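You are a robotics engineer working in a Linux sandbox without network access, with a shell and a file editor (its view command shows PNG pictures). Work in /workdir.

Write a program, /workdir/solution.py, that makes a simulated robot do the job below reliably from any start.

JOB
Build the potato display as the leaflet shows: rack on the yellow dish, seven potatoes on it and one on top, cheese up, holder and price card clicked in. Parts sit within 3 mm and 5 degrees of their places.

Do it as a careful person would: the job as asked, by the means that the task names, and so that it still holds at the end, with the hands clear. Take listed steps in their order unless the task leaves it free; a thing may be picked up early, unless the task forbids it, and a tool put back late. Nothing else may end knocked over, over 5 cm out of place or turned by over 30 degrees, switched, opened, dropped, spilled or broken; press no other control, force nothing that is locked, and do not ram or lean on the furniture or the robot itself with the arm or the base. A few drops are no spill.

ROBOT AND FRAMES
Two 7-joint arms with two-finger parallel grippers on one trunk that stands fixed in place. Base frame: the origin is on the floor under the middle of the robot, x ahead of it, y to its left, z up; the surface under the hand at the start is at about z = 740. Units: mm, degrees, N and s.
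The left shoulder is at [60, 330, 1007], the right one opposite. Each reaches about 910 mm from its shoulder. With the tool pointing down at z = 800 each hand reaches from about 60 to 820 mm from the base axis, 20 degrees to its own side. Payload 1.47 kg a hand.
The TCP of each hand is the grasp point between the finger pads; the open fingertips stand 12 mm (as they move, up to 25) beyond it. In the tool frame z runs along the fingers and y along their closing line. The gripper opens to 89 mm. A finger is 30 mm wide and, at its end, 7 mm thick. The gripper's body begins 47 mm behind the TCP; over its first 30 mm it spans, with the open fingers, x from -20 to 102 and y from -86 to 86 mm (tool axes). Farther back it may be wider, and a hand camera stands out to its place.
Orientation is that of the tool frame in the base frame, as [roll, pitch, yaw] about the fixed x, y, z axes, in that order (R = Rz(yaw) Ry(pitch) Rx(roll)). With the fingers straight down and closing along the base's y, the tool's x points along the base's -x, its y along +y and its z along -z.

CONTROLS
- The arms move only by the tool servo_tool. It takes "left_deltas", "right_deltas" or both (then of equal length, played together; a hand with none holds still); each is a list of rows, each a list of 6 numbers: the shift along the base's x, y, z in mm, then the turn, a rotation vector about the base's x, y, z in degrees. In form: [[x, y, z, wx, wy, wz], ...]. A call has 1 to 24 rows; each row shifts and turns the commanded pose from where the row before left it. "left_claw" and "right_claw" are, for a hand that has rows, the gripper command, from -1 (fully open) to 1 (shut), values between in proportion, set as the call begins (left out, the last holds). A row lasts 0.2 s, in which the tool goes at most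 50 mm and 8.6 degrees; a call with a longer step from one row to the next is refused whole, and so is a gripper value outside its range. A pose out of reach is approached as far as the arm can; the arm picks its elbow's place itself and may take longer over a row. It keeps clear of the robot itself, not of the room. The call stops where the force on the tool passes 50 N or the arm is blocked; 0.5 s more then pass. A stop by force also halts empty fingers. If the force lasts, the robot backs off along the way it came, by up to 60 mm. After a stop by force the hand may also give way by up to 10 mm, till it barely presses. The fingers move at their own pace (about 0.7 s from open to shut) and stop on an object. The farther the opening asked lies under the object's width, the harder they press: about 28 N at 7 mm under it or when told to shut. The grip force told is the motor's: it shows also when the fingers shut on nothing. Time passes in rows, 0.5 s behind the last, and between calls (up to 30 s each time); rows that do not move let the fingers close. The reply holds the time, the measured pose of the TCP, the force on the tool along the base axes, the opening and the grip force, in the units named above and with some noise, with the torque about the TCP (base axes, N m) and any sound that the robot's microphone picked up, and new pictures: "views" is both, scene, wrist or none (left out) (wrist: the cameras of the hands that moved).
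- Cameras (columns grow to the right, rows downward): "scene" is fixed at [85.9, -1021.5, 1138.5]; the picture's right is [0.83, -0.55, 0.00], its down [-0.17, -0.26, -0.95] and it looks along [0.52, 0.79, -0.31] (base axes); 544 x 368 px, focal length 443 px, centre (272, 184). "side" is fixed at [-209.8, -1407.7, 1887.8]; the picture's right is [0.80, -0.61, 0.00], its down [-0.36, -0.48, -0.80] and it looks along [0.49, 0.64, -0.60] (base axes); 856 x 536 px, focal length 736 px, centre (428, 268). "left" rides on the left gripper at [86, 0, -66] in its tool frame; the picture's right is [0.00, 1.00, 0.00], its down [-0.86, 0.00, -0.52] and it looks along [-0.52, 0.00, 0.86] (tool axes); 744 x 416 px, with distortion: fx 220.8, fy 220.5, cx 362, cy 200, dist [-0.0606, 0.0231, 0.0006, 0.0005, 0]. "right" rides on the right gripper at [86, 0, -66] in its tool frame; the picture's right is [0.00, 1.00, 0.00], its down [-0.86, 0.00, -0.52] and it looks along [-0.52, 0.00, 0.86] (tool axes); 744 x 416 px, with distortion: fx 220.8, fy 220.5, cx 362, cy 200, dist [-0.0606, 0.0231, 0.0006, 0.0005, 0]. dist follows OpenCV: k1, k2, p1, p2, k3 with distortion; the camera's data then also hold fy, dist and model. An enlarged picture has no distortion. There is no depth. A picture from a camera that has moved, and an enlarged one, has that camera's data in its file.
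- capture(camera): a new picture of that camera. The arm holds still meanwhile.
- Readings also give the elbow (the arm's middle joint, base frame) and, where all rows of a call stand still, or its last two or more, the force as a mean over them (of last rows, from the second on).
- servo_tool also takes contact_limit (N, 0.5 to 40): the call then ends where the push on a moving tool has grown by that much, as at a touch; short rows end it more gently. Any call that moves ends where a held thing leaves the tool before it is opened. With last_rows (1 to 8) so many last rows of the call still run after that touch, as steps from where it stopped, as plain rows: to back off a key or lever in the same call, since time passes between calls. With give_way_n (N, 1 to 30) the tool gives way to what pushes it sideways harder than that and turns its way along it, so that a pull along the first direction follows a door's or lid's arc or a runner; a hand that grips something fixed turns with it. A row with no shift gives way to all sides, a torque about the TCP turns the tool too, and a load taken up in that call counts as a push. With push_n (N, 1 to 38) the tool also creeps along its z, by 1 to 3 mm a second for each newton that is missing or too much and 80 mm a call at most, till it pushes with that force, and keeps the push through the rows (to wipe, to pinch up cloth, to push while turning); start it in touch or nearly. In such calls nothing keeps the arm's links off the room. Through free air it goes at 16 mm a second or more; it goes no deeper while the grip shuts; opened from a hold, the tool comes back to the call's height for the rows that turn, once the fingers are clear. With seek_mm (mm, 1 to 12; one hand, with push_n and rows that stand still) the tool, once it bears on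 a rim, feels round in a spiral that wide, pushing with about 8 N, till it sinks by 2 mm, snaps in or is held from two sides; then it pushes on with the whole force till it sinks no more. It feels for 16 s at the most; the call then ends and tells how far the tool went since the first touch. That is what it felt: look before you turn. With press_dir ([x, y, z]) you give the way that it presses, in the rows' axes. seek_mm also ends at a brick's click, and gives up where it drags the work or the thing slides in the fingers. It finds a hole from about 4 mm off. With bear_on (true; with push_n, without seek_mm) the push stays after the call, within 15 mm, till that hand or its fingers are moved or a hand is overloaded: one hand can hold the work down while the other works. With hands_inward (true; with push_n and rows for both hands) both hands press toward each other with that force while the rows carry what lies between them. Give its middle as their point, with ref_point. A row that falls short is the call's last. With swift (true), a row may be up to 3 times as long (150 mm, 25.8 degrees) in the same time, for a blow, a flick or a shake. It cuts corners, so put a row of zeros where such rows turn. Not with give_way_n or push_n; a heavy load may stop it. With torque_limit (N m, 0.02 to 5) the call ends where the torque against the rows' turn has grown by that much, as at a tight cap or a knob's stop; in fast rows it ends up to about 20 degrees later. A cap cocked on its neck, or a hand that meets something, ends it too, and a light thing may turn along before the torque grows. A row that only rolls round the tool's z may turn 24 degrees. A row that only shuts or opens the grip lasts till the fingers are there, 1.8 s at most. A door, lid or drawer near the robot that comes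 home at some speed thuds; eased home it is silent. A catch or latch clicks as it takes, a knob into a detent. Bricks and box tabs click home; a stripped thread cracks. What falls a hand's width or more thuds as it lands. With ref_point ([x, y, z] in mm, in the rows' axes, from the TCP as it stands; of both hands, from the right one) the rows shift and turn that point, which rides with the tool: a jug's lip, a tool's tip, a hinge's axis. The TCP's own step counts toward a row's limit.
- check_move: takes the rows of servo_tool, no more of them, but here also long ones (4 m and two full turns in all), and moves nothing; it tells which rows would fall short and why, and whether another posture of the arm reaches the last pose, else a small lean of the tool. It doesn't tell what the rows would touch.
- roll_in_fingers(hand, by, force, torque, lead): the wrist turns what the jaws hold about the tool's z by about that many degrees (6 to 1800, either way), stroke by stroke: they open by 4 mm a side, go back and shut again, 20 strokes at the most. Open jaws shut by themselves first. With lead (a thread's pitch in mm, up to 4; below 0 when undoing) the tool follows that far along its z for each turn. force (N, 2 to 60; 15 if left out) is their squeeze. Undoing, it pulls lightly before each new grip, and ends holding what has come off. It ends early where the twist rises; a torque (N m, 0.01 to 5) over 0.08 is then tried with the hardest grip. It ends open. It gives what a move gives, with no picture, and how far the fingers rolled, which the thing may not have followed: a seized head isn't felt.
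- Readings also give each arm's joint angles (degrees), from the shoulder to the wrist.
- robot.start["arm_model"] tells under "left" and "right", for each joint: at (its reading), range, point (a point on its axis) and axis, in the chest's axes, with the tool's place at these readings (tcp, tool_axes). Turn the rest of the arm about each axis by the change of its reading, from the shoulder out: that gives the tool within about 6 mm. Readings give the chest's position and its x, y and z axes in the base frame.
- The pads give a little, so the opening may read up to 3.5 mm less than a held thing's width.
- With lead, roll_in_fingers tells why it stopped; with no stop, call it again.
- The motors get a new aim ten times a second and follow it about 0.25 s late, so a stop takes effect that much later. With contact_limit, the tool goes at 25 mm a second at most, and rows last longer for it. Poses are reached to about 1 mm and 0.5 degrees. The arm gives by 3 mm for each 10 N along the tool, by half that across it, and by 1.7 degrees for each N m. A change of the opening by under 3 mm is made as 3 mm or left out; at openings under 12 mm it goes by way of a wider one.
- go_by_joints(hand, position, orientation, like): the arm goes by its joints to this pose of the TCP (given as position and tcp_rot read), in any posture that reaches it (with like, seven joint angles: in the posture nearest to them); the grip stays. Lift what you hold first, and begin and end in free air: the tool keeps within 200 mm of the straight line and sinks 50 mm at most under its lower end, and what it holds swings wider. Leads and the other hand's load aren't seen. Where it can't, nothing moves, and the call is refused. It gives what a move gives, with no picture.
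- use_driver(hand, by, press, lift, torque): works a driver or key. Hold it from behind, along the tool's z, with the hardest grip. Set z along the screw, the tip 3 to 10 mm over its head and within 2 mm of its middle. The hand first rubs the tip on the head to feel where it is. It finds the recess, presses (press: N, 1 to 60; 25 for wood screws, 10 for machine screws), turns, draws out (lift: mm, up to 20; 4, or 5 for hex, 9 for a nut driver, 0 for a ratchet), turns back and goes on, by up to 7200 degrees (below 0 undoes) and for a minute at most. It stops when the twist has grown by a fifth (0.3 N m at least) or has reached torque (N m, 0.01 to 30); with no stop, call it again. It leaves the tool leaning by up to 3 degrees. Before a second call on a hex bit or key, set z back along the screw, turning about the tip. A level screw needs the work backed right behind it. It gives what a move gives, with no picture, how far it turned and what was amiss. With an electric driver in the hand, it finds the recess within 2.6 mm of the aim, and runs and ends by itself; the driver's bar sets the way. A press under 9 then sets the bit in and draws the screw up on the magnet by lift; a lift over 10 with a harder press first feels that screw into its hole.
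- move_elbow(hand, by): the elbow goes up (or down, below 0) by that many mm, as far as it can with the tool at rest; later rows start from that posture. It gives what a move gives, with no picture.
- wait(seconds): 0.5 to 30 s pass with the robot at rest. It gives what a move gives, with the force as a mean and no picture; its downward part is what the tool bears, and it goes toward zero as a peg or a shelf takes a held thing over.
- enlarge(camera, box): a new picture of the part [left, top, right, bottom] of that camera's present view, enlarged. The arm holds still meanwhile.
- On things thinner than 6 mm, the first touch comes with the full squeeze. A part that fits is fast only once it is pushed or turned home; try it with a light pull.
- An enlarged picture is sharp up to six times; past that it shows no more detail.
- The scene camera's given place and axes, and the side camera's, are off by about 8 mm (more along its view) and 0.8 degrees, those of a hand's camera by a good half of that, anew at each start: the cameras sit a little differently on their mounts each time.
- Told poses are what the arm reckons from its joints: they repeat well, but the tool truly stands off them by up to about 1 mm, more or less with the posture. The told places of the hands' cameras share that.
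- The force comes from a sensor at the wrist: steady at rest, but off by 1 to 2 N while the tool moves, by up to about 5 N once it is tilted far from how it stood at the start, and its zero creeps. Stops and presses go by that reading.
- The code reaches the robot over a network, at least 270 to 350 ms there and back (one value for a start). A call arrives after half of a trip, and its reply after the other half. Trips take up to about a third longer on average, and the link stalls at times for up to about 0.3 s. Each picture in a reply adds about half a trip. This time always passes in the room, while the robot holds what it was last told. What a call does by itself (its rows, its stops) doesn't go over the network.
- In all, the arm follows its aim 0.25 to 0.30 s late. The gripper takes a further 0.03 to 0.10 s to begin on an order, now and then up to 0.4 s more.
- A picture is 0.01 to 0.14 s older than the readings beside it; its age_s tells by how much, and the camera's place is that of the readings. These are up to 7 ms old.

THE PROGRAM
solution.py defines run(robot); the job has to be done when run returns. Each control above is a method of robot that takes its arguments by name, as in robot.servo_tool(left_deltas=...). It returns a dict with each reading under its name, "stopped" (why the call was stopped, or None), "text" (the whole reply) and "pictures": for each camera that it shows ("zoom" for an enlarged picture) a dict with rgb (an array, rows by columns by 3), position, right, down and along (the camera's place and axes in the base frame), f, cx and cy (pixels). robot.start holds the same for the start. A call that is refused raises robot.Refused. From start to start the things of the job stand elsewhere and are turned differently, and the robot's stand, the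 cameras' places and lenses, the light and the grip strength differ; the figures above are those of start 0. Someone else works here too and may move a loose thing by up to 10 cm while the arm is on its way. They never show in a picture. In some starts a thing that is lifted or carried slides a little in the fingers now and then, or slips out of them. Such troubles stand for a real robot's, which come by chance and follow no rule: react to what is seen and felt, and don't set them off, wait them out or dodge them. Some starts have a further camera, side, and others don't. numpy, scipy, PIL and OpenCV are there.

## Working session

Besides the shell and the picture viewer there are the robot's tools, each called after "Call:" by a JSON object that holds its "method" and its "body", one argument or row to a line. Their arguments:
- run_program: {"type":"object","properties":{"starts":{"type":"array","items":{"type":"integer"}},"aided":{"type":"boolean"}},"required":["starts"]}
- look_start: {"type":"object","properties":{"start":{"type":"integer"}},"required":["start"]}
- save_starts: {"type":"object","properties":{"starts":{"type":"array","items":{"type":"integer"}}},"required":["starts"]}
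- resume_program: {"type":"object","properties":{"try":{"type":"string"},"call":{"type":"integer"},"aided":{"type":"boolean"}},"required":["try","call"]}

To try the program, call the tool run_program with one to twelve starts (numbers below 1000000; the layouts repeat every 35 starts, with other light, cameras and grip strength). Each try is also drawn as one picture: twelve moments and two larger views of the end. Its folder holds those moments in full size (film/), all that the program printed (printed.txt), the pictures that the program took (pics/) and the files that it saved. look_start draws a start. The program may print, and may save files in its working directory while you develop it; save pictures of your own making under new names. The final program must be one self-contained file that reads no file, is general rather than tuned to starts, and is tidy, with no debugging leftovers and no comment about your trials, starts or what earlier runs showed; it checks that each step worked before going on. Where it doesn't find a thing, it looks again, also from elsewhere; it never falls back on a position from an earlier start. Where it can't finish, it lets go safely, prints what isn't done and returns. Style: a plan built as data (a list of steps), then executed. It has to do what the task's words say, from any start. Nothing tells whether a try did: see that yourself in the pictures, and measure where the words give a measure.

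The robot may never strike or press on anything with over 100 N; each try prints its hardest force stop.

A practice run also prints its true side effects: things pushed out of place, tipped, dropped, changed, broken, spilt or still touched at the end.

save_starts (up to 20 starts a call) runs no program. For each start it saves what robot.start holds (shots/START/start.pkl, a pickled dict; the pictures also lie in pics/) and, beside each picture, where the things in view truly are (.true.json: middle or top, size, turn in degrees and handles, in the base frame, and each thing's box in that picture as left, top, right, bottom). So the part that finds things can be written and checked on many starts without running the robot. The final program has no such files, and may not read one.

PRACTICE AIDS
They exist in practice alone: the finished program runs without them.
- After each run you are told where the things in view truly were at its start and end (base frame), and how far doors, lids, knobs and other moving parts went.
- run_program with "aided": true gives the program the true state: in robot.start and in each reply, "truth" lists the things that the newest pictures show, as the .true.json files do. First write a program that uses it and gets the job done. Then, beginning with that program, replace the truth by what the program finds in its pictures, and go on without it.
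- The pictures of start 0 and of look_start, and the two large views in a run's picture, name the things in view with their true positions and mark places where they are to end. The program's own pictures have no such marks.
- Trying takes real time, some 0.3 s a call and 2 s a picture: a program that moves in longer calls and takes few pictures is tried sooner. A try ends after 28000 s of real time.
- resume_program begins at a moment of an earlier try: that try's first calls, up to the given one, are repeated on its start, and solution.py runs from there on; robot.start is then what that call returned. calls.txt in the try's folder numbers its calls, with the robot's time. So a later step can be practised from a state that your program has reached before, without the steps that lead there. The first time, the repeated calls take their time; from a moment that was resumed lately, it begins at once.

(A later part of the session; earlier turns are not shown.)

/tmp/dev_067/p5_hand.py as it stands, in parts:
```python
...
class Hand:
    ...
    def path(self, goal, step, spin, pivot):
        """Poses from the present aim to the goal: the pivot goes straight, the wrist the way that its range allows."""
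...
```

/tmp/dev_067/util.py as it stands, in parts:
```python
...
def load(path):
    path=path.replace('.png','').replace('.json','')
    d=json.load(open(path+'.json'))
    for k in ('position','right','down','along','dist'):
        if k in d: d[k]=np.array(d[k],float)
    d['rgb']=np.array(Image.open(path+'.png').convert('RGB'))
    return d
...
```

```bash
cd /workdir/dev; cat dbg.py; cat lib.py; sed -n 1,110p p0_head.py
```

```text
# ======== debugging hooks
import json as _json, functools as _ft, traceback as _tb, time as _time
from PIL import Image as _Image
np.set_printoptions(suppress=True, linewidth=200, precision=1)
TAG = ['x']
DEBUG = {}
_fo = fit_outline
def fit_outline(*a):
    r = _fo(*a); DEBUG['share'] = r[1]; return r
_count = [0]
TRUTH = {}
_log = open('log.txt', 'w'); _trace = open('trace.txt', 'w')
def log(*a):
    print(*a, file=_log, flush=True)


class Spy:
    def __init__(self, robot):
        self.__dict__['r'] = robot
        self.__dict__['hands'] = {}
        self.__dict__['n'] = [0]

    def __getattr__(self, k):
        v = getattr(self.r, k)
        if not callable(v) or k == 'Refused':
            return v

        def call(**kw):
            out = v(**kw)
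            self.n[0] += 1
            TRUTH['clock'], TRUTH['n'] = out.get('clock', TRUTH.get('clock')), self.n[0]
            if out.get('truth'):
                TRUTH['last'] = out['truth']
            for name, p in (out.get('pictures') or {}).items():
                cam = kw.get('camera', name)
                _count[0] += 1
                f = '%03d_%s_%s%s' % (_count[0], TAG[-1], cam[0], 'z' if name == 'zoom' else 'w')
                TRUTH['pic'] = f
                _Image.fromarray(p['rgb']).save(f + '.png', compress_level=1)
                d = {a: (b.tolist() if hasattr(b, 'tolist') else b) for a, b in p.items() if a != 'rgb'}
                d['truth'] = out.get('truth')
                for n, h in self.hands.items():
                    d['h_' + n] = dict(tcp=h.read('position'), rot=h.read('tcp_rot'), width=h.read('width'), mount=h.mount.tolist(), load=None if h.load is None else h.load.tolist())
                d['cam'] = cam
                d['job'] = {a: getattr(JOB[0], a).tolist() for a in ('dish', 'rack', 'block', 'holder') if getattr(JOB[0], a, None) is not None}
                _json.dump(d, open(f + '.json', 'w'))
            if k == 'go_by_joints':
                log('    joints #%d %.0fs' % (self.n[0], out['clock']), kw['hand'], np.round(out[kw['hand'] + '_joint angles']).astype(int).tolist(), out[kw['hand'] + '_position'], out['stopped'])
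            if k == 'servo_tool':
                n = 'left' if 'left_deltas' in kw else 'right'
                print(self.n[0], '%.0f' % out['clock'], TAG[-1], n[0], len(kw[n + '_deltas']), out[n + '_position'], out[n + '_tcp_rot'], 'F', out[n + '_contact_force'], 'w', out[n + '_width'], np.round(out[n + '_joint angles']).astype(int).tolist(), out['stopped'] and out['stopped'][:60], file=_trace, flush=True)
                notes = [l for l in out['text'].split('\n') if 'joints allow' not in l and not ('force on the tool changed' in l and TAG[-1] in ('setpotato', 'setrack', 'moveaside', 'drag', 'takelyingholder')) and not l.startswith(('left_', 'right_', 'chest', 'clock'))]
                n = 'left' if 'left_deltas' in kw else 'right'
                q = np.round(out[n + '_joint angles']).astype(int).tolist()
                if abs(q[4]) > 140 or abs(q[6]) > 172:
                    if TRUTH.get('q') != q: notes.append('WRIST')
                    TRUTH['q'] = q
                notes = [n for n in notes if not n.startswith('stops so far')]
                if notes:
                    log('    ! #%d %s %.0fs %s' % (self.n[0], TAG[-1], out['clock'], n[0]), out[n + '_position'], out[n + '_contact_force'], out[n + '_width'], q, ' | '.join(notes)[:170])
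            return out
        return call


def true(name, near=None):
    T = [t for t in TRUTH.get('last', []) if t['name'] == name]
    if near is not None:
        T.sort(key=lambda t: norm(np.array(t['centre']) - near[:3] + (0, 0, 20)))
    return T[0] if T else None


def brief(t):
    return '' if t is None else 'T(%d %d %d yaw %d tilt %d)' % (*t['centre'], t['yaw'], t['tilt'])


def show(P):
    return 'None' if P is None else '(%.1f %.1f %.1f yaw %.1f tilt %.1f)' % (*P[:3, 3], yaw_of(P), tilt_of(P))


def six(M):
    return np.round(np.r_[M[:3, 3], Rotation.from_matrix(M[:3, :3]).as_rotvec(degrees=True)], 1).tolist()


def _tagged(name, f):
    @_ft.wraps(f)
    def g(*a, **k):
        TAG.append(name)
        try:
            return f(*a, **k)
        finally:
            TAG.pop()
    return g


for _n in ('find_dish', 'find_loose_rack', 'find_block', 'fetch_potato', 'fallen_potato', 'move_aside', 'take_potato', 'take_holder', 'line_up_holder', 'line_up_card', 'recover', 'click_in', 'find_fallen', 'drag', 'pinch_card', 'take_card', 'take_lying_holder', 'pick_up_holder'):
    setattr(Job, _n, _tagged(_n.replace('_', ''), getattr(Job, _n)))


def _told(name, thing):
    f = globals()[name]
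    def g(*a, **k):
        DEBUG['share'] = -1
        r = f(*a, **k)
        P = r[0] if isinstance(r, tuple) else r
        extra = (0 if r[1] is None else len(r[1])) if isinstance(r, tuple) else '%.2f' % DEBUG['share']
        if name == 'see_outline' and TAG[-1] in ('finddish', 'findblock', 'findfallen'): return r
        log('   ', TRUTH.get('pic'), name, show(P), extra, brief(true(thing, None if P is None else P[:3, 3])) if thing else '')
        return r
    globals()[name] = g


for _n, _t in (('see_potato', 'cheese potato'), ('see_dish', 'square yellow dish'), ('see_rack', 'potato rack'), ('see_block', 'slotted block'), ('see_outline', None), ('see_lying_card', 'cheese potato price card'), ('see_lying_holder', 'card holder'), ('see_table_corner', None), ('see_sign', 'cheese potato price card')):
    _told(_n, _t)

_fd = see_face_down
def see_face_down(*a):
    r = _fd(*a); log('    FACEDOWN', TRUTH.get('pic'), show(r[0]) if r else None, '%.2f' % DEBUG['share'], brief(true('cheese potato', a[1][:3, 3]))); return r
_tp = Job.take_potato
def _take(self, potato, grip):
    log('    GRIP', show(potato), grip.hand.name, grip[1:])
    return _tp(self, potato, grip)
Job.take_potato = _take

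_sm = solve_mount
def solve_mount(*a):
    r = _sm(*a); log('    mount', six(r[0]), '%.2f' % r[1]); return r

_sh = Hand.seen_holding
def _seen(self, pose, name):
    before = self.load
    _sh(self, pose, name)
    log('    in hand', name, six(inv(before) @ self.load))
Hand.seen_holding = _seen

_ce = Job.close_enough
def _close(self, pose, place, *a):
    r = _ce(self, pose, place, *a)
    if pose is not None: log('    OFF', TAG[-1], six(inv(place) @ pose), r)
    return r
Job.close_enough = _close

def _tinit(self, complaint):
    Exception.__init__(self, complaint); log('  TROUBLE #%d' % TRUTH.get('n', 0), TAG, complaint)
Trouble.__init__ = _tinit

JOB = [None]
DROPS = []      # (name, condition(hand, pose), extra twist): practice drops, in order
_take2, _follow = Hand.take, Hand.follow
def _take3(self, thing, least, most, name):
    _take2(self, thing, least, most, name); self.what = name
Hand.take = _take3
def _follow2(self, poses, **o):
    if DROPS and self.load is not None and getattr(self, 'what', None) == DROPS[0][0]:
        for k, p in enumerate(poses):
            if DROPS[0][1](self, p @ self.load):
                d = DROPS.pop(0); w = self.load_width
                _follow(self, poses[:k + 1], **o)
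                if len(d) > 2: _follow(self, self.path(self.aim @ self.load @ twist(d[2]) @ inv(self.load), 20, 8, (0, 0, 0)))
                log('  DROP', d[0], show(self.aim @ self.load))
                self.send([[0] * 6] * 2, width=min(OPEN, w + 25)); self.send([[0, 0, 10, 0, 0, 0]] * 3); self.send([[0] * 6], width=max(0, w - 14))
                self.aim = self.pose
                return False
    return _follow(self, poses, **o)
Hand.follow = _follow2
def lifted(h): return lambda hand, p: p[2, 3] - hand.source[2, 3] >= h
def carried(d): return lambda hand, p: apart(p, hand.source) >= d
_init = Job.__init__
def _new(self, robot):
    _init(self, robot); JOB[0] = self; robot.hands.update(left=self.left, right=self.right)
Job.__init__ = _new


def _step(s):
    def act(*a):
        log('ACT', s.name, '#%d %.0fs' % (TRUTH.get('n', 0), TRUTH.get('clock', 0)), 'R', np.round(JOB[0].right.read('joint angles')).astype(int).tolist(), np.round(JOB[0].right.read('elbow')).astype(int).tolist())
        return s.action(*a)
    def check(*a):
        r = s.check(*a)
        if r: log('DONE', s.name, '#%d %.0fs' % (TRUTH.get('n', 0), TRUTH.get('clock', 0)))
        return r
    return s._replace(check=_tagged(s.check.__name__.replace('_', ''), check), action=_tagged(s.action.__name__.replace('_', ''), act))
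PLAN = [_step(s) for s in PLAN]

import pickle as _pk, base64 as _b64, copy as _cp
RESUME = None; EXTRA = {}; KEEP = 99; SHIFT = 0
_co = carry_out
def carry_out(job, step, troubles):
    k = ALL.index(step)
    st = {a: b for a, b in job.__dict__.items() if a not in ('left', 'right') and not isinstance(b, View)}
    for n in ('left', 'right'):
        h = getattr(job, n)
        st[n] = {a: b for a, b in h.__dict__.items() if a not in ('robot', 'reply', 'lens')}
        st[n]['lens'] = {a: b for a, b in h.lens.__dict__.items() if a != 'rgb'}
        st[n]['reply'] = {a: b for a, b in h.reply.items() if a not in ('pictures', 'truth')}
    _pk.dump((k, st), open('state_%02d_call%d.pkl' % (k, TRUTH.get('n', 0)), 'wb'))
    return _co(job, step, troubles)
ALL = list(PLAN)

def _restored(self, robot):
    k, st = _pk.loads(_b64.b64decode(RESUME))
    for n in ('left', 'right'):
        self.clicked = set(); self.card = None; self.doubts = collections.Counter(); h = Hand.__new__(Hand); h.heard_snap = False; h.__dict__.update(st[n]); h.robot = robot
        h.lens = View.__new__(View); h.lens.__dict__.update(st[n]['lens']); h.lens.rgb = np.zeros((416, 744, 3))
        st[n] = h
    self.__dict__.update(st); self.__dict__.update(EXTRA); JOB[0] = self; robot.hands.update(left=self.left, right=self.right)

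_run = run
def run(robot):
    t = _time.time()
    if RESUME:
        Job.__init__ = _restored
        del PLAN[:_pk.loads(_b64.b64decode(RESUME))[0] + SHIFT]
        del PLAN[KEEP:]
    try:
        _run(Spy(robot))
    except Exception:
        log(_tb.format_exc()); print('CRASH', _tb.format_exc()[-300:])
    log('real %.0f s' % (_time.time() - t))
def once(n, f): return lambda hand, p: len(JOB[0].filled) >= n and f(hand, p)
def tumbles(robot_seed, count, first=0):
    g = np.random.default_rng(robot_seed)
    return [('potato', once(n, lifted(g.uniform(45, 110))), [0, 0, 0, *g.uniform(-22, 22, 2), 0]) for n in sorted(g.integers(first, 8, count))]

_dc = Job.drag_card
def _drag(self, card, stop, spin):
    log('    DRAG to', np.round(stop[:2]), 'spin %.0f' % spin); return _dc(self, card, stop, spin)
Job.drag_card = _drag

_vi = View.__init__
def _vinit(self, *a):
    _vi(self, *a); self.pic = TRUTH.get('pic')
View.__init__ = _vinit
_rec, _depth = open('seen.pkl', 'wb'), [0]
def _plain(x):
    if isinstance(x, View): return ('VIEW', x.pic)
    if callable(x): return ('FUNC', 'blackness' if x.__name__ == '<lambda>' else x.__name__)
    if isinstance(x, list) and x and all(isinstance(y, np.ndarray) and y.shape == (4, 4) for y in x): return ('POSES', np.array(x, 'f4'))
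    if isinstance(x, list): return [_plain(y) for y in x]
    if isinstance(x, tuple): return tuple(_plain(y) for y in x)
    return x
def _recorded(name):
    f = globals()[name]
    def g(*a, **k):
        if _depth[0]: return f(*a, **k)
        a = [list(x) if hasattr(x, '__next__') else x for x in a]
        _depth[0] += 1
        try: r = f(*a, **k)
        finally: _depth[0] -= 1
        _pk.dump((name, TAG[-1], _plain(a), k, r), _rec); _rec.flush()
        return r
    globals()[name] = g
for _n in ('see_dish', 'see_rack', 'see_lying_rack', 'dish_still_at', 'see_block', 'see_potato', 'see_face_down', 'see_standing_holder', 'see_standing_card', 'see_set_holder', 'see_sign', 'see_card_at_bar', 'see_lying_card', 'see_lying_holder', 'see_table_corner', 'see_outline', 'spot_dish', 'spot_rack', 'spot_block', 'spot_potatoes'):
    _recorded(_n)
import glob as _g, os as _o
for _f in sorted(_g.glob(_o.path.dirname(_o.path.abspath(__file__))+'/p[0-9]*_*.py')): exec(compile(open(_f).read(),_f,'exec'))
from util import load, sheet, truth
from PIL import Image
import time, json, glob, os
np.set_printoptions(suppress=True,linewidth=170,precision=2)
def tr(p,name,near=None):
    T=[t for t in (p.get('truth') or []) if t['name']==name]
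    if near is not None: T.sort(key=lambda t:np.hypot(*(np.array(t['centre'][:2])-near[:2])))
    return T[0] if T else None
def tcp_of(p): return frame(Rotation.from_euler('xyz',p['rot'],degrees=True).as_matrix(),p['tcp'])
def draw(view,pts,im=None,col=(0,255,0),k=1):
    if im is None: im=cv2.resize(view.rgb.astype('u1'),None,fx=k,fy=k,interpolation=cv2.INTER_CUBIC)
    for u,v in (view.project(np.reshape(pts,(-1,3)))+0.5)*k-0.5:
        if -5<u<5000 and -5<v<5000: cv2.circle(im,(int(u*16),int(v*16)),14,col,-1,cv2.LINE_AA,4)
    return im
def lv(f):
    p=load(f); return p,View(p,np.array(p['h_'+p['cam']]['mount']) if 'cam' in p else np.eye(4))
def show(P): return 'None' if P is None else '(%.1f %.1f %.1f yaw %.1f tilt %.1f)' % (*P[:3, 3], yaw_of(P), tilt_of(P))
def brief(t): return None if t is None else (t['centre'], t['yaw'], t['tilt'])
def pics(run,n): return sorted(glob.glob(f'../runs/{run}/*{n}*.json'))
_M={}
def mount9(s):
    """rough mount for run 009 from potato pictures and the truth"""
    if s not in _M:
        S=[]
        for f in pics(f'009_start{s}','pot?_[ad]'):
            p=load(f); v=View(p); T=tcp_of(p); t=tr(p,'cheese potato',T[:3,3])
            if t is None or np.hypot(*(np.array(t['centre'][:2])-T[:2,3]))>8: continue
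            c=np.array(t['centre'])+[0,0,21]; P,pts,seen=see_potato(v,any_way_round(level(*c)),30)
            if P is not None: S.append((v,apply(level(*c,t['yaw'])@level(0.6,1.4,0),pts),seen))
        r=least_squares(lambda x:np.r_[np.concatenate([(v.project(X,v.told@twist(x))-u).ravel()/4 for v,X,u in S]),x[3:]*8],np.zeros(6))
        _M[s]=twist(r.x)
    return _M[s]
def l9(s,n):
    p=load(f'../runs/009_start{s}/{n}'); return p,View(p,mount9(s))
def grid(files,out,cols=2,w=744):
    ims=[Image.open(f).convert('RGB') for f in files]
    ims=[i.resize((w,int(i.height*w/i.width))) for i in ims]
    h=max(i.height for i in ims); rows=(len(ims)+cols-1)//cols
    S=Image.new('RGB',(cols*w,rows*h))
    for k,i in enumerate(ims): S.paste(i,((k%cols)*w,(k//cols)*h))
    S.save(out)
"""Builds the potato display: rack on the dish, seven potatoes and one on top, holder and price card clicked in.

Everything is measured with the hand cameras, by fitting the parts' shapes to enlarged pictures. The right hand builds;
the left one hands over potatoes that lie too far off and watches the card go in. PLAN, at the end, lists the steps.
Poses are 4 x 4 matrices in the base frame; lengths are in millimetres, angles in degrees.
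"""
import collections
import contextlib
import itertools

import cv2
import numpy as np
from numpy.linalg import inv, norm
from scipy.ndimage import gaussian_filter1d
from scipy.optimize import least_squares
from scipy.spatial import cKDTree
from scipy.spatial.transform import Rotation

# The herb specks on a potato's cheese, in the axes that the potato has on the leaflet.
SPECKS = np.array([
    (-29.10, -10.43, 1.13), (-26.98, 4.61, -0.56), (-26.58, 1.42, -0.73), (-25.06, 10.02, -0.39),
    (-23.79, -14.21, -0.33), (-22.75, 10.89, -1.10), (-19.91, 16.21, 0.17), (-19.79, -10.53, -1.53),
    (-17.23, 1.25, -0.74), (-15.44, -18.29, -0.93), (-14.97, 5.33, -0.46), (-12.78, 13.59, -1.05),
    (-11.20, -21.28, 0.15), (-11.20, 17.04, 0.01), (-10.70, 3.22, -0.03), (-6.97, 11.25, -0.71),
    (-6.20, 7.87, 0.52), (-5.82, -12.51, -0.35), (-5.22, 12.42, -0.90), (-4.94, -7.53, 0.06),
    (-4.85, 10.79, -0.65), (-2.39, 18.46, -0.55), (-0.99, 16.00, -1.09), (-0.22, 13.31, -0.98),
    (3.14, -12.67, 0.07), (5.49, 18.26, -0.58), (6.74, -20.35, 0.75), (8.40, -6.05, 0.48),
    (10.96, 1.68, 0.94), (11.10, -1.01, 0.80), (11.66, -9.02, 0.01), (13.59, 11.51, -0.50),
    (15.22, -5.07, 0.64), (15.99, 2.47, 0.85), (18.25, 7.62, 0.10), (18.57, -6.66, 0.48),
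    (20.98, -9.88, 1.74), (23.60, -6.00, 1.64), (27.82, 0.50, 1.50),
])

POTATO_GRIP, POTATO_HALF, POTATO_Z = (-0.7, -1.6, -5), (33.5, 26.5), 784.5

# Where the leaflet puts each potato's cheese, in the rack's axes (y toward the holder's socket).
PLACES = {
    'back right': (48, 70, 40.5), 'back left': (-48, 70, 40.5),
    'right': (77, 0, 40.5), 'middle': (0, 0, 40.5), 'left': (-77, 0, 40.5),
    'front right': (48, -70, 40.5), 'front left': (-48, -70, 40.5),
    'top': (0, 0, 80.5),
}

# The parts' shapes in their own axes (a box is its lowest and highest corner), and their heights on the table.
TABLE_MIDDLE, TABLE_HALF, TABLE_CORNER, TABLE_Z = (600, -200), (420, 660), (230, -720), 740
DISH_HALF, SQUARENESS, RIM_Z = 135, 3.2, 811
RACK_HALF, PITCH, RACK_Z = 117.5, 235 / 19, 760
SOCKET = np.array([0, 108, 24])
BLOCK, BLOCK_Z = ((-115, -22, -28), (115, 22, 0)), 768
BAR = (-48.5, -4.5, 115), (48.5, 4.5, 131)
BAR_FRONT = (-48.5, -4.5, 115), (48.5, -4.2, 131)
STEM = (-6, -1.5, 0), (6, 1.5, 115)
CARD = (-45, -1, 0), (45, 1, 70)

# How far to the right of the tray's middle the leaflet may reach.
LEAFLET_SPAN = 405

# The arms: shoulders, the wrist joint's offset beside and behind the TCP, and how far that joint goes from the shoulder.
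SHOULDERS = {'left': (60, 330, 1007), 'right': (60, -330, 1007)}
WRIST = (76, 247)
REACH, EASY_REACH = 630, 555
LEVEL_POSTURE = (-103, 21, 0, 126, 48, 115, 113)
OPEN, HOOK_REACH = 88.7, 112
CAMERA_CORNERS = [(102, -25, -47), (102, 25, -47)]

# Balls (x, y, z, radius) that cover the hand and what it has to keep clear of.
HAND_BALLS = [(0, 55, -55, 32), (0, -55, -55, 32), (0, 0, -70, 40), (86, 0, -66, 25), (-35, 0, -115, 32),
              (0, 0, -150, 42), (0, 0, -200, 42), (0, 0, -260, 45)]
RACK_BALLS = [(117, 0, 15, 22), (-117, 0, 15, 22), (0, 108, 15, 12)]
SIGN_BALLS = [(x, 108, z, 8) for x in (-45, 0, 45) for z in (120, 155, 185)]
BLOCK_BALLS = [(x, 0, -22, 25) for x in range(-100, 101, 25)] + [(x, 0, 33, 18) for x in (28, 58, 88)]

# Where the cameras look from: over the table (with the hand's tilt), for the tray, from the tray's middle, and for the
# table's corner.
VIEWPOINTS = [((600, -380, 1220), 26), ((680, -400, 1200), 15), ((580, -540, 1160), 10), ((620, -200, 1200), 20)]
LOOKOUTS = [(540, 150, 1130), (600, 60, 1100), (480, 260, 1130)]
TRAY_VIEWS = [(-45, 0, 430), (-170, -90, 400), (-130, 90, 400)]
CORNER_VIEWS = [(330, -635, 1020), (360, -720, 1070), (350, -570, 1090)]

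# Facing, tilt, distance and sidestep of the views of one potato that calibrate a camera.
CALIBRATION_VIEWS = [(-80, 0, 150, 0), (0, 20, 190, 90), (0, 20, 280, 0), (0, 20, 190, -90), (80, 0, 150, 0)]

# Spots that are searched for room: for a potato (from the tray's middle) and for the holder.
FREE_SPOTS = [*itertools.product((-88, -44, 0), (-75, -37, 0, 37)),
              *itertools.product((-215, -265), (-60, -20, -100, 20, -140, 60))]
OPEN_GROUND = list(itertools.product(range(400, 601, 40), (-590, -540, -640)))

# The right side of the robot's stand, and where a level hand is most at ease beside it (both as y).
STAND_SIDE, BESIDE_STAND = -465, -635

AXES = ('x', 'y', 'z', 'roll', 'pitch', 'yaw')
FLAT, UPRIGHT = ('x', 'y', 'yaw'), ('x', 'z', 'pitch')
ATTEMPTS = 6
```

```bash
cd /workdir/dev; cat > /tmp/a1.py <<'E'
from lib import *
import re
for run,names in (('071_start7',['126_','143_','144_','145_','146_','149_','150_','186_']),):
    for n in names:
        f=glob.glob(f'../runs/{run}/{n}*.json')[0]; p=json.load(open(f))
        print(os.path.basename(f), p['h_right']['tcp'], p['h_right']['rot'], p['h_right']['width'])
        for t in p['truth'] or []:
            if 'card' in t['name'] or 'rack' in t['name']: print('    ',{k:v for k,v in t.items() if k!='box'})
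E
./py /tmp/a1.py; cat p5_hand.py
```

```text
126_holdersits_rz.json [666.8, -146.3, 1018.5] [-180.0, -20.0, 0.2] 88.4
     {'name': 'potato rack', 'centre': [627.0, -149.0, 820.0], 'size': [237.0, 235.0, 51.0], 'yaw': -89.0, 'tilt': 0, 'foot_top_z': [795.0, 845.0]}
     {'name': 'card holder', 'centre': [735.0, -146.0, 881.0], 'size': [97.0, 9.0, 131.0], 'yaw': -88.0, 'tilt': 0, 'foot_top_z': [815.0, 947.0]}
     {'name': 'cheese potato price card', 'centre': [787.0, -404.0, 781.0], 'size': [90.0, 2.0, 70.0], 'yaw': -117.0, 'tilt': 0, 'foot_top_z': [746.0, 816.0]}
143_findfallen_rz.json [223.0, -596.3, 1007.7] [-180.0, -0.3, -0.3] 20.0
     {'name': 'potato rack', 'centre': [631.0, -153.0, 820.0], 'size': [237.0, 235.0, 51.0], 'yaw': -90.0, 'tilt': 0, 'foot_top_z': [795.0, 845.0]}
     {'name': 'card holder', 'centre': [739.0, -152.0, 881.0], 'size': [97.0, 9.0, 131.0], 'yaw': -89.0, 'tilt': 0, 'foot_top_z': [815.0, 947.0]}
     {'name': 'cheese potato price card', 'centre': [212.0, -599.0, 741.0], 'size': [90.0, 2.0, 70.0], 'yaw': 90.0, 'tilt': 90, 'foot_top_z': [740.0, 742.0]}
144_lineupcard_lz.json [733.4, -145.8, 1045.7] [-179.8, -44.6, 91.5] 2.0
     {'name': 'potato rack', 'centre': [631.0, -153.0, 820.0], 'size': [237.0, 235.0, 51.0], 'yaw': -90.0, 'tilt': 0, 'foot_top_z': [795.0, 845.0]}
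     {'name': 'card holder', 'centre': [739.0, -152.0, 881.0], 'size': [97.0, 9.0, 131.0], 'yaw': -89.0, 'tilt': 0, 'foot_top_z': [815.0, 947.0]}
     {'name': 'cheese potato price card', 'centre': [733.0, -147.0, 999.0], 'size': [90.0, 2.0, 70.0], 'yaw': 92.0, 'tilt': 0, 'foot_top_z': [964.0, 1034.0]}
145_lineupcard_lz.json [734.5, -146.8, 1046.3] [-179.8, -44.6, 91.5] 2.0
     {'name': 'potato rack', 'centre': [631.0, -153.0, 820.0], 'size': [237.0, 235.0, 51.0], 'yaw': -90.0, 'tilt': 0, 'foot_top_z': [795.0, 845.0]}
     {'name': 'card holder', 'centre': [739.0, -152.0, 881.0], 'size': [97.0, 9.0, 131.0], 'yaw': -89.0, 'tilt': 0, 'foot_top_z': [815.0, 947.0]}
     {'name': 'cheese potato price card', 'centre': [735.0, -148.0, 1000.0], 'size': [90.0, 2.0, 70.0], 'yaw': 92.0, 'tilt': 0, 'foot_top_z': [965.0, 1035.0]}
146_lineupcard_lz.json [734.1, -146.6, 1039.1] [179.7, -44.7, 91.8] 2.0
     {'name': 'potato rack', 'centre': [631.0, -153.0, 820.0], 'size': [237.0, 235.0, 51.0], 'yaw': -90.0, 'tilt': 0, 'foot_top_z': [795.0, 845.0]}
     {'name': 'card holder', 'centre': [739.0, -152.0, 881.0], 'size': [97.0, 9.0, 131.0], 'yaw': -89.0, 'tilt': 0, 'foot_top_z': [815.0, 946.0]}
     {'name': 'cheese potato price card', 'centre': [734.0, -147.0, 992.0], 'size': [90.0, 2.0, 70.0], 'yaw': 92.0, 'tilt': 0, 'foot_top_z': [957.0, 1027.0]}
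149_lineupcard_lz.json [734.8, -148.3, 1044.6] [-179.8, -45.1, 91.3] 2.0
     {'name': 'potato rack', 'centre': [631.0, -153.0, 820.0], 'size': [237.0, 235.0, 51.0], 'yaw': -90.0, 'tilt': 0, 'foot_top_z': [795.0, 845.0]}
     {'name': 'card holder', 'centre': [739.0, -152.0, 881.0], 'size': [97.0, 9.0, 131.0], 'yaw': -89.0, 'tilt': 1, 'foot_top_z': [815.0, 947.0]}
     {'name': 'cheese potato price card', 'centre': [735.0, -149.0, 998.0], 'size': [90.0, 2.0, 70.0], 'yaw': 92.0, 'tilt': 0, 'foot_top_z': [963.0, 1033.0]}
150_lineupcard_lz.json [734.8, -147.6, 1039.3] [178.9, -45.3, 92.4] 2.0
     {'name': 'potato rack', 'centre': [631.0, -153.0, 820.0], 'size': [237.0, 235.0, 51.0], 'yaw': -90.0, 'tilt': 0, 'foot_top_z': [795.0, 845.0]}
     {'name': 'card holder', 'centre': [739.0, -152.0, 881.0], 'size': [97.0, 9.0, 131.0], 'yaw': -89.0, 'tilt': 1, 'foot_top_z': [815.0, 947.0]}
     {'name': 'cheese potato price card', 'centre': [735.0, -149.0, 993.0], 'size': [90.0, 2.0, 70.0], 'yaw': 92.0, 'tilt': 1, 'foot_top_z': [958.0, 1029.0]}
186_lineupcard_lz.json [735.8, -151.6, 1035.7] [-179.7, -61.1, 91.2] 2.0
     {'name': 'potato rack', 'centre': [632.0, -153.0, 820.0], 'size': [237.0, 235.0, 51.0], 'yaw': -90.0, 'tilt': 0, 'foot_top_z': [795.0, 845.0]}
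     {'name': 'card holder', 'centre': [739.0, -152.0, 881.0], 'size': [97.0, 9.0, 131.0], 'yaw': -90.0, 'tilt': 1, 'foot_top_z': [815.0, 947.0]}
     {'name': 'cheese potato price card', 'centre': [736.0, -151.0, 998.0], 'size': [90.0, 2.0, 70.0], 'yaw': 91.0, 'tilt': 0, 'foot_top_z': [963.0, 1033.0]}


# ---------------------------------------------------------------- the hands

class Trouble(Exception):
    """Something did not go as it should."""


def need(value, complaint):
    """Passes a result on, unless it is missing or false."""
    if value is None or value is False or value is np.False_:
        raise Trouble(complaint)
    return value


def tool(point, facing, tilt=0):
    """A tool pose: its camera's side faces that way, and its fingers lean that way from straight down."""
    return frame(turn('z', facing) @ turn('y', -tilt) @ np.diag([1.0, -1.0, -1.0]), point)


def facing_of(pose):
    return np.degrees(np.arctan2(pose[1, 0] + pose[0, 1], pose[0, 0] - pose[1, 1]))


class Hand:
    """One arm with its gripper, its camera and what it holds."""

    def __init__(self, robot, name):
        self.robot, self.name, self.reply = robot, name, robot.start
        self.aim = self.pose
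        model = robot.start['arm_model'][name]
        self.shoulder_sense = np.sign(model['axis'][0][2])
        self.wrist_sense = np.sign(np.dot(model['axis'][6], model['tool_axes'][2]))
        self.shoulder = np.array(SHOULDERS[name], float)
        self.lens = View(robot.start['pictures'][name])
        self.camera = inv(self.pose) @ self.lens.told
        self.mount = np.eye(4)
        self.load = self.source = self.load_width = None
        self.heard_snap = False

    def read(self, key):
        return self.reply[self.name + '_' + key]

    @property
    def pose(self):
        return frame(Rotation.from_euler('xyz', self.read('tcp_rot'), degrees=True).as_matrix(), self.read('position'))

    @property
    def holds(self):
        return self.load is not None and 0.85 * self.load_width - 0.6 < self.read('width') < self.load_width + 12

    @property
    def twist(self):
        """How far the upper arm is turned about its length, or the forearm beyond what a leaning hand needs."""
        angles = np.abs(self.read('joint angles'))
        return max(angles[2], angles[4] - 30)

    def bearing(self, pose):
        x, y = pose[:2, 3] - self.shoulder[:2]
        return np.degrees(np.arctan2(y, x))

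    def wrist_turn(self, pose):
        return abs(wrap(self.bearing(pose) - facing_of(pose)))

    def stretch(self, pose):
        """How far the wrist joint is from the shoulder at a tool pose."""
        offset = apply(inv(pose), self.shoulder) + (0, 0, WRIST[1])
        return np.hypot(offset[2], norm(offset[:2]) - WRIST[0])

    def clearance(self, pose, balls):
        """How far the hand and its wrist stay from some balls (rows of x, y, z and radius) at a tool pose."""
        toward = apply(inv(pose), self.shoulder)[:2]
        body = np.array(HAND_BALLS + [(*(WRIST[0] * toward / norm(toward)), -WRIST[1], 65)])
        return (norm(apply(pose, body[:, :3])[:, None] - balls[:, :3], axis=-1) - body[:, 3:] - balls[:, 3]).min()

    def easiest(self, poses, ease=EASY_REACH):
        """The first pose that is reached with ease, else the one that stretches the arm least."""
        return min(poses, key=lambda pose: max(ease, self.stretch(pose)))

    def send(self, rows, width=None, **options):
        if width is not None:
            options[self.name + '_claw'] = float(np.clip(1 - 2 * width / OPEN, -1, 1))
        self.reply = self.robot.servo_tool(**{self.name + '_deltas': np.array(rows, float).tolist()}, **options)
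        self.heard_snap = self.heard_snap or 'snap' in self.reply['text']
        if self.reply['stopped']:
            self.aim = self.pose
        return not self.reply['stopped']

    def path(self, goal, step, spin, pivot):
        """Poses from the present aim to the goal: the pivot goes straight, the wrist the way that its range allows."""
        swing = wrap(facing_of(goal) - facing_of(self.aim))
        wrist = self.wrist_sense * self.read('joint angles')[6] + wrap(self.bearing(goal) - self.bearing(self.aim))
        if abs(wrist - swing) > 165 and abs(swing) > 20:
            swing = min(swing, swing - np.sign(swing) * 360, key=lambda s: abs(wrist - s))
        axes = self.aim[:3, :3]
        lean = Rotation.from_matrix(turn('z', -swing) @ goal[:3, :3] @ axes.T).as_rotvec(degrees=True)
        start, end = apply(self.aim, pivot), apply(goal, pivot)
        count = int(np.ceil(max(1, norm(end - start) / step, (abs(swing) + norm(lean)) / spin)))
        return [frame(turn('z', swing * part) @ Rotation.from_rotvec(lean * part, degrees=True).as_matrix() @ axes,
                      start + (end - start) * part) @ frame(origin=-np.array(pivot, float))
                for part in np.linspace(0, 1, count + 1)[1:]]

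    def follow(self, poses, **options):
        """Goes through poses, a row for each; False where the arm was stopped."""
        rows = [[*(b[:3, 3] - a[:3, 3]), *Rotation.from_matrix(b[:3, :3] @ a[:3, :3].T).as_rotvec(degrees=True)]
                for a, b in zip([self.aim] + poses, poses)]
        if not all(self.send(rows[k:k + 24], **options) for k in range(0, len(rows), 24)):
            return False
        self.aim = poses[-1]
        return True

    def push(self, goal, step, force, **options):
        """Goes slowly toward a pose; False where it met that much resistance first."""
        need('leant on' not in self.reply['text'], f'the {self.name} arm touches something')
        return self.follow(self.path(goal, step, 2, (0, 0, 0)), contact_limit=force, **options)

    def go(self, goal, step=40, spin=8, pivot=(0, 0, 0), **options):
        """Goes straight to a pose in free air."""
        for _ in range(3):
            need(self.follow(self.path(goal, step, spin, pivot), **options), f'the {self.name} hand was stopped')
            for _ in range(2):
                if norm(self.pose[:3, 3] - goal[:3, 3]) < 5 and angle_between(self.pose, goal) < 3:
                    return
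                need(norm(self.read('contact_force')) < 15, f'the {self.name} hand has met something')
                self.pause()
            self.aim = self.pose
        raise Trouble(f'the {self.name} hand cannot get to where it should')

    def under(self, pose, height):
        """A pose raised to a height, or as far toward it as the arm reaches."""
        raised = [shifted(pose, z=rise) for rise in np.arange(height - pose[2, 3], 0, -10)]
        return self.easiest(raised + [pose], REACH)

    def rise(self, height, **options):
        if self.aim[2, 3] < height - 2:
            self.go(self.under(self.aim, height), **options)

    def drawn_in(self, pose, way):
        """A pose brought that much nearer to the shoulder."""
        return shifted(pose, *turn('z', self.bearing(pose)) @ (-way, 0, 0))

    def in_reach(self, pose):
        """A pose drawn in toward the shoulder as far as the arm's reach asks."""
        return self.easiest([self.drawn_in(pose, way) for way in range(0, 150, 5)], REACH)

    def aloft(self, pose, height):
        """A pose that is at least at a height, drawn in as far as the arm's reach asks there."""
        return self.in_reach(shifted(pose, z=max(0, height - pose[2, 3])))

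    def travel(self, goal, height, **options):
        """Goes up to a height, across, and down to the goal; nearer the shoulder where that way is out of reach."""
        self.rise(height, step=25)
        if self.aim[2, 3] < height - 20:
            self.go(self.aloft(self.aim, height), step=25)
        over = self.under(goal, height)
        stops = [self.aloft(goal, height), over] if over[2, 3] < height - 20 else [over]
        excess = max(map(self.stretch, self.path(stops[0], 40, 8, (0, 0, 0)))) - REACH - 12
        if excess > 0:
            stops = [self.drawn_in(pose, excess + 5) for pose in (self.aim, stops[0])] + stops
        for pose in stops:
            self.go(pose, **options)
        if self.aim[2, 3] > goal[2, 3]:
            self.go(goal, step=25)

    def withdraw(self, height):
        """Draws back along the fingers and up to a height, coming in toward the shoulder where reach asks for it."""
        back = self.aim @ level(0, 0, -30 if self.aim[2, 3] < height else 0)
        for pose in (self.in_reach(back), self.aloft(back, height)):
            self.go(pose, step=15)

    def settle(self, goal):
        """Goes to a pose close by and takes out what the arm is off."""
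        for _ in range(3):
            self.go(goal, step=10, spin=2)
            self.pause()
            if norm(self.pose[:3, 3] - goal[:3, 3]) < 0.4 and angle_between(self.pose, goal) < 0.25:
                break
            self.aim = self.pose

    def swing(self, goal, like=None):
        """Goes to a pose by the joints; unless a posture is given, the elbow ends over the line from shoulder to hand."""
        bearing = self.bearing(goal)
        wrist = self.wrist_sense * wrap(bearing - facing_of(goal))
        like = like or (self.shoulder_sense * bearing, -20, 0, 125, 0, 70, wrist)
        angles = Rotation.from_matrix(goal[:3, :3]).as_euler('xyz', degrees=True)
        self.reply = self.robot.go_by_joints(hand=self.name, position=goal[:3, 3].tolist(), orientation=angles.tolist(),
                                             like=[float(angle) for angle in like])
        self.aim = self.pose

    def pause(self):
        self.send([[0] * 6])

    def ease_off(self):
        """Stops aiming beyond where the hand is; an empty one also yields to what pushes it."""
        self.pause()
        self.aim, push = self.pose, np.array(self.read('contact_force'))
        if not self.holds and norm(push) > 10:
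            self.follow([shifted(self.aim, *15 * push / norm(push))])

    def take(self, thing, least, most, name):
        """Shuts the fingers on a thing whose width lies between two bounds."""
        self.send([[0] * 6] * 2, width=max(0, least - 8))
        need(least < self.read('width') < most, f'the fingers did not close on the {name}')
        self.load, self.source, self.load_width = inv(self.pose) @ thing, thing, self.read('width')
        self.load[1, 3] = (inv(self.aim) @ thing)[1, 3]

    def let_go(self, width):
        self.send([[0] * 6] * 2, width=width)
        self.load = None

    def is_fast(self):
        """Eases off what is held and pulls lightly on it; True where it does not come along."""
        self.follow([shifted(self.aim, z=max(0, self.pose[2, 3] - self.aim[2, 3]))])
        start = self.aim
        if self.push(shifted(start, z=12), 1, 3) or not self.holds:
            return False
        self.follow([start])
        return True

    def carrying_to(self, pose):
        """The tool pose that puts what is held at a pose."""
        return pose @ inv(self.load)

    def slid(self, shift, pitch):
        """Poses that what is held may have slid to between the pads; each range is a span and a step."""
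        return [pose @ self.load for pose in nearby(self.pose, x=shift, z=shift, pitch=pitch)]

    def seen_holding(self, pose, name):
        self.load = inv(self.pose) @ need(pose, f'the {name} is not seen in the fingers')

    def eye_at(self, point, facing, tilt):
        """The tool pose that puts the camera at a point."""
        pose = tool((0, 0, 0), facing, tilt)
        return shifted(pose, *(np.array(point) - (pose @ self.camera)[:3, 3]))

    def eye_on(self, point, distance, facing, tilt):
        """The tool pose from which the camera looks at a point."""
        along = (tool((0, 0, 0), facing, tilt) @ self.camera)[:3, 2]
        return self.eye_at(np.array(point) - distance * along, facing, tilt)

    def eye_over(self, point, height):
        """A tool pose from which the camera sees a point from that far above, clear of the fingers."""
        poses = [self.eye_at(point + (height * np.tan(np.radians(17 - tilt)), 0, height), 0, tilt)
                 for tilt in (0, 10, 20, 30)]
        return self.in_reach(self.easiest(poses))

    def picture(self):
        self.pause()
        return View(self.robot.capture(camera=self.name)['pictures'][self.name], self.mount)

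    def close_up(self, point, half):
        """An enlarged picture of what lies within that many millimetres of a point."""
        self.pause()
        camera = self.pose @ self.camera @ self.mount
        corners = np.array(point) + half * np.r_[np.eye(3)[:2], -np.eye(3)[:2]] @ camera[:3, :3].T
        pixels = self.lens.project(corners, camera)
        size = np.array(self.lens.rgb.shape[1::-1])
        low = np.clip(pixels.min(0), 0, size - 60)
        high = np.clip(pixels.max(0), low + 60, size)
        box = [int(value) for value in (*low, *high)]
        return View(self.robot.enlarge(camera=self.name, box=box)['pictures']['zoom'], self.mount)
```

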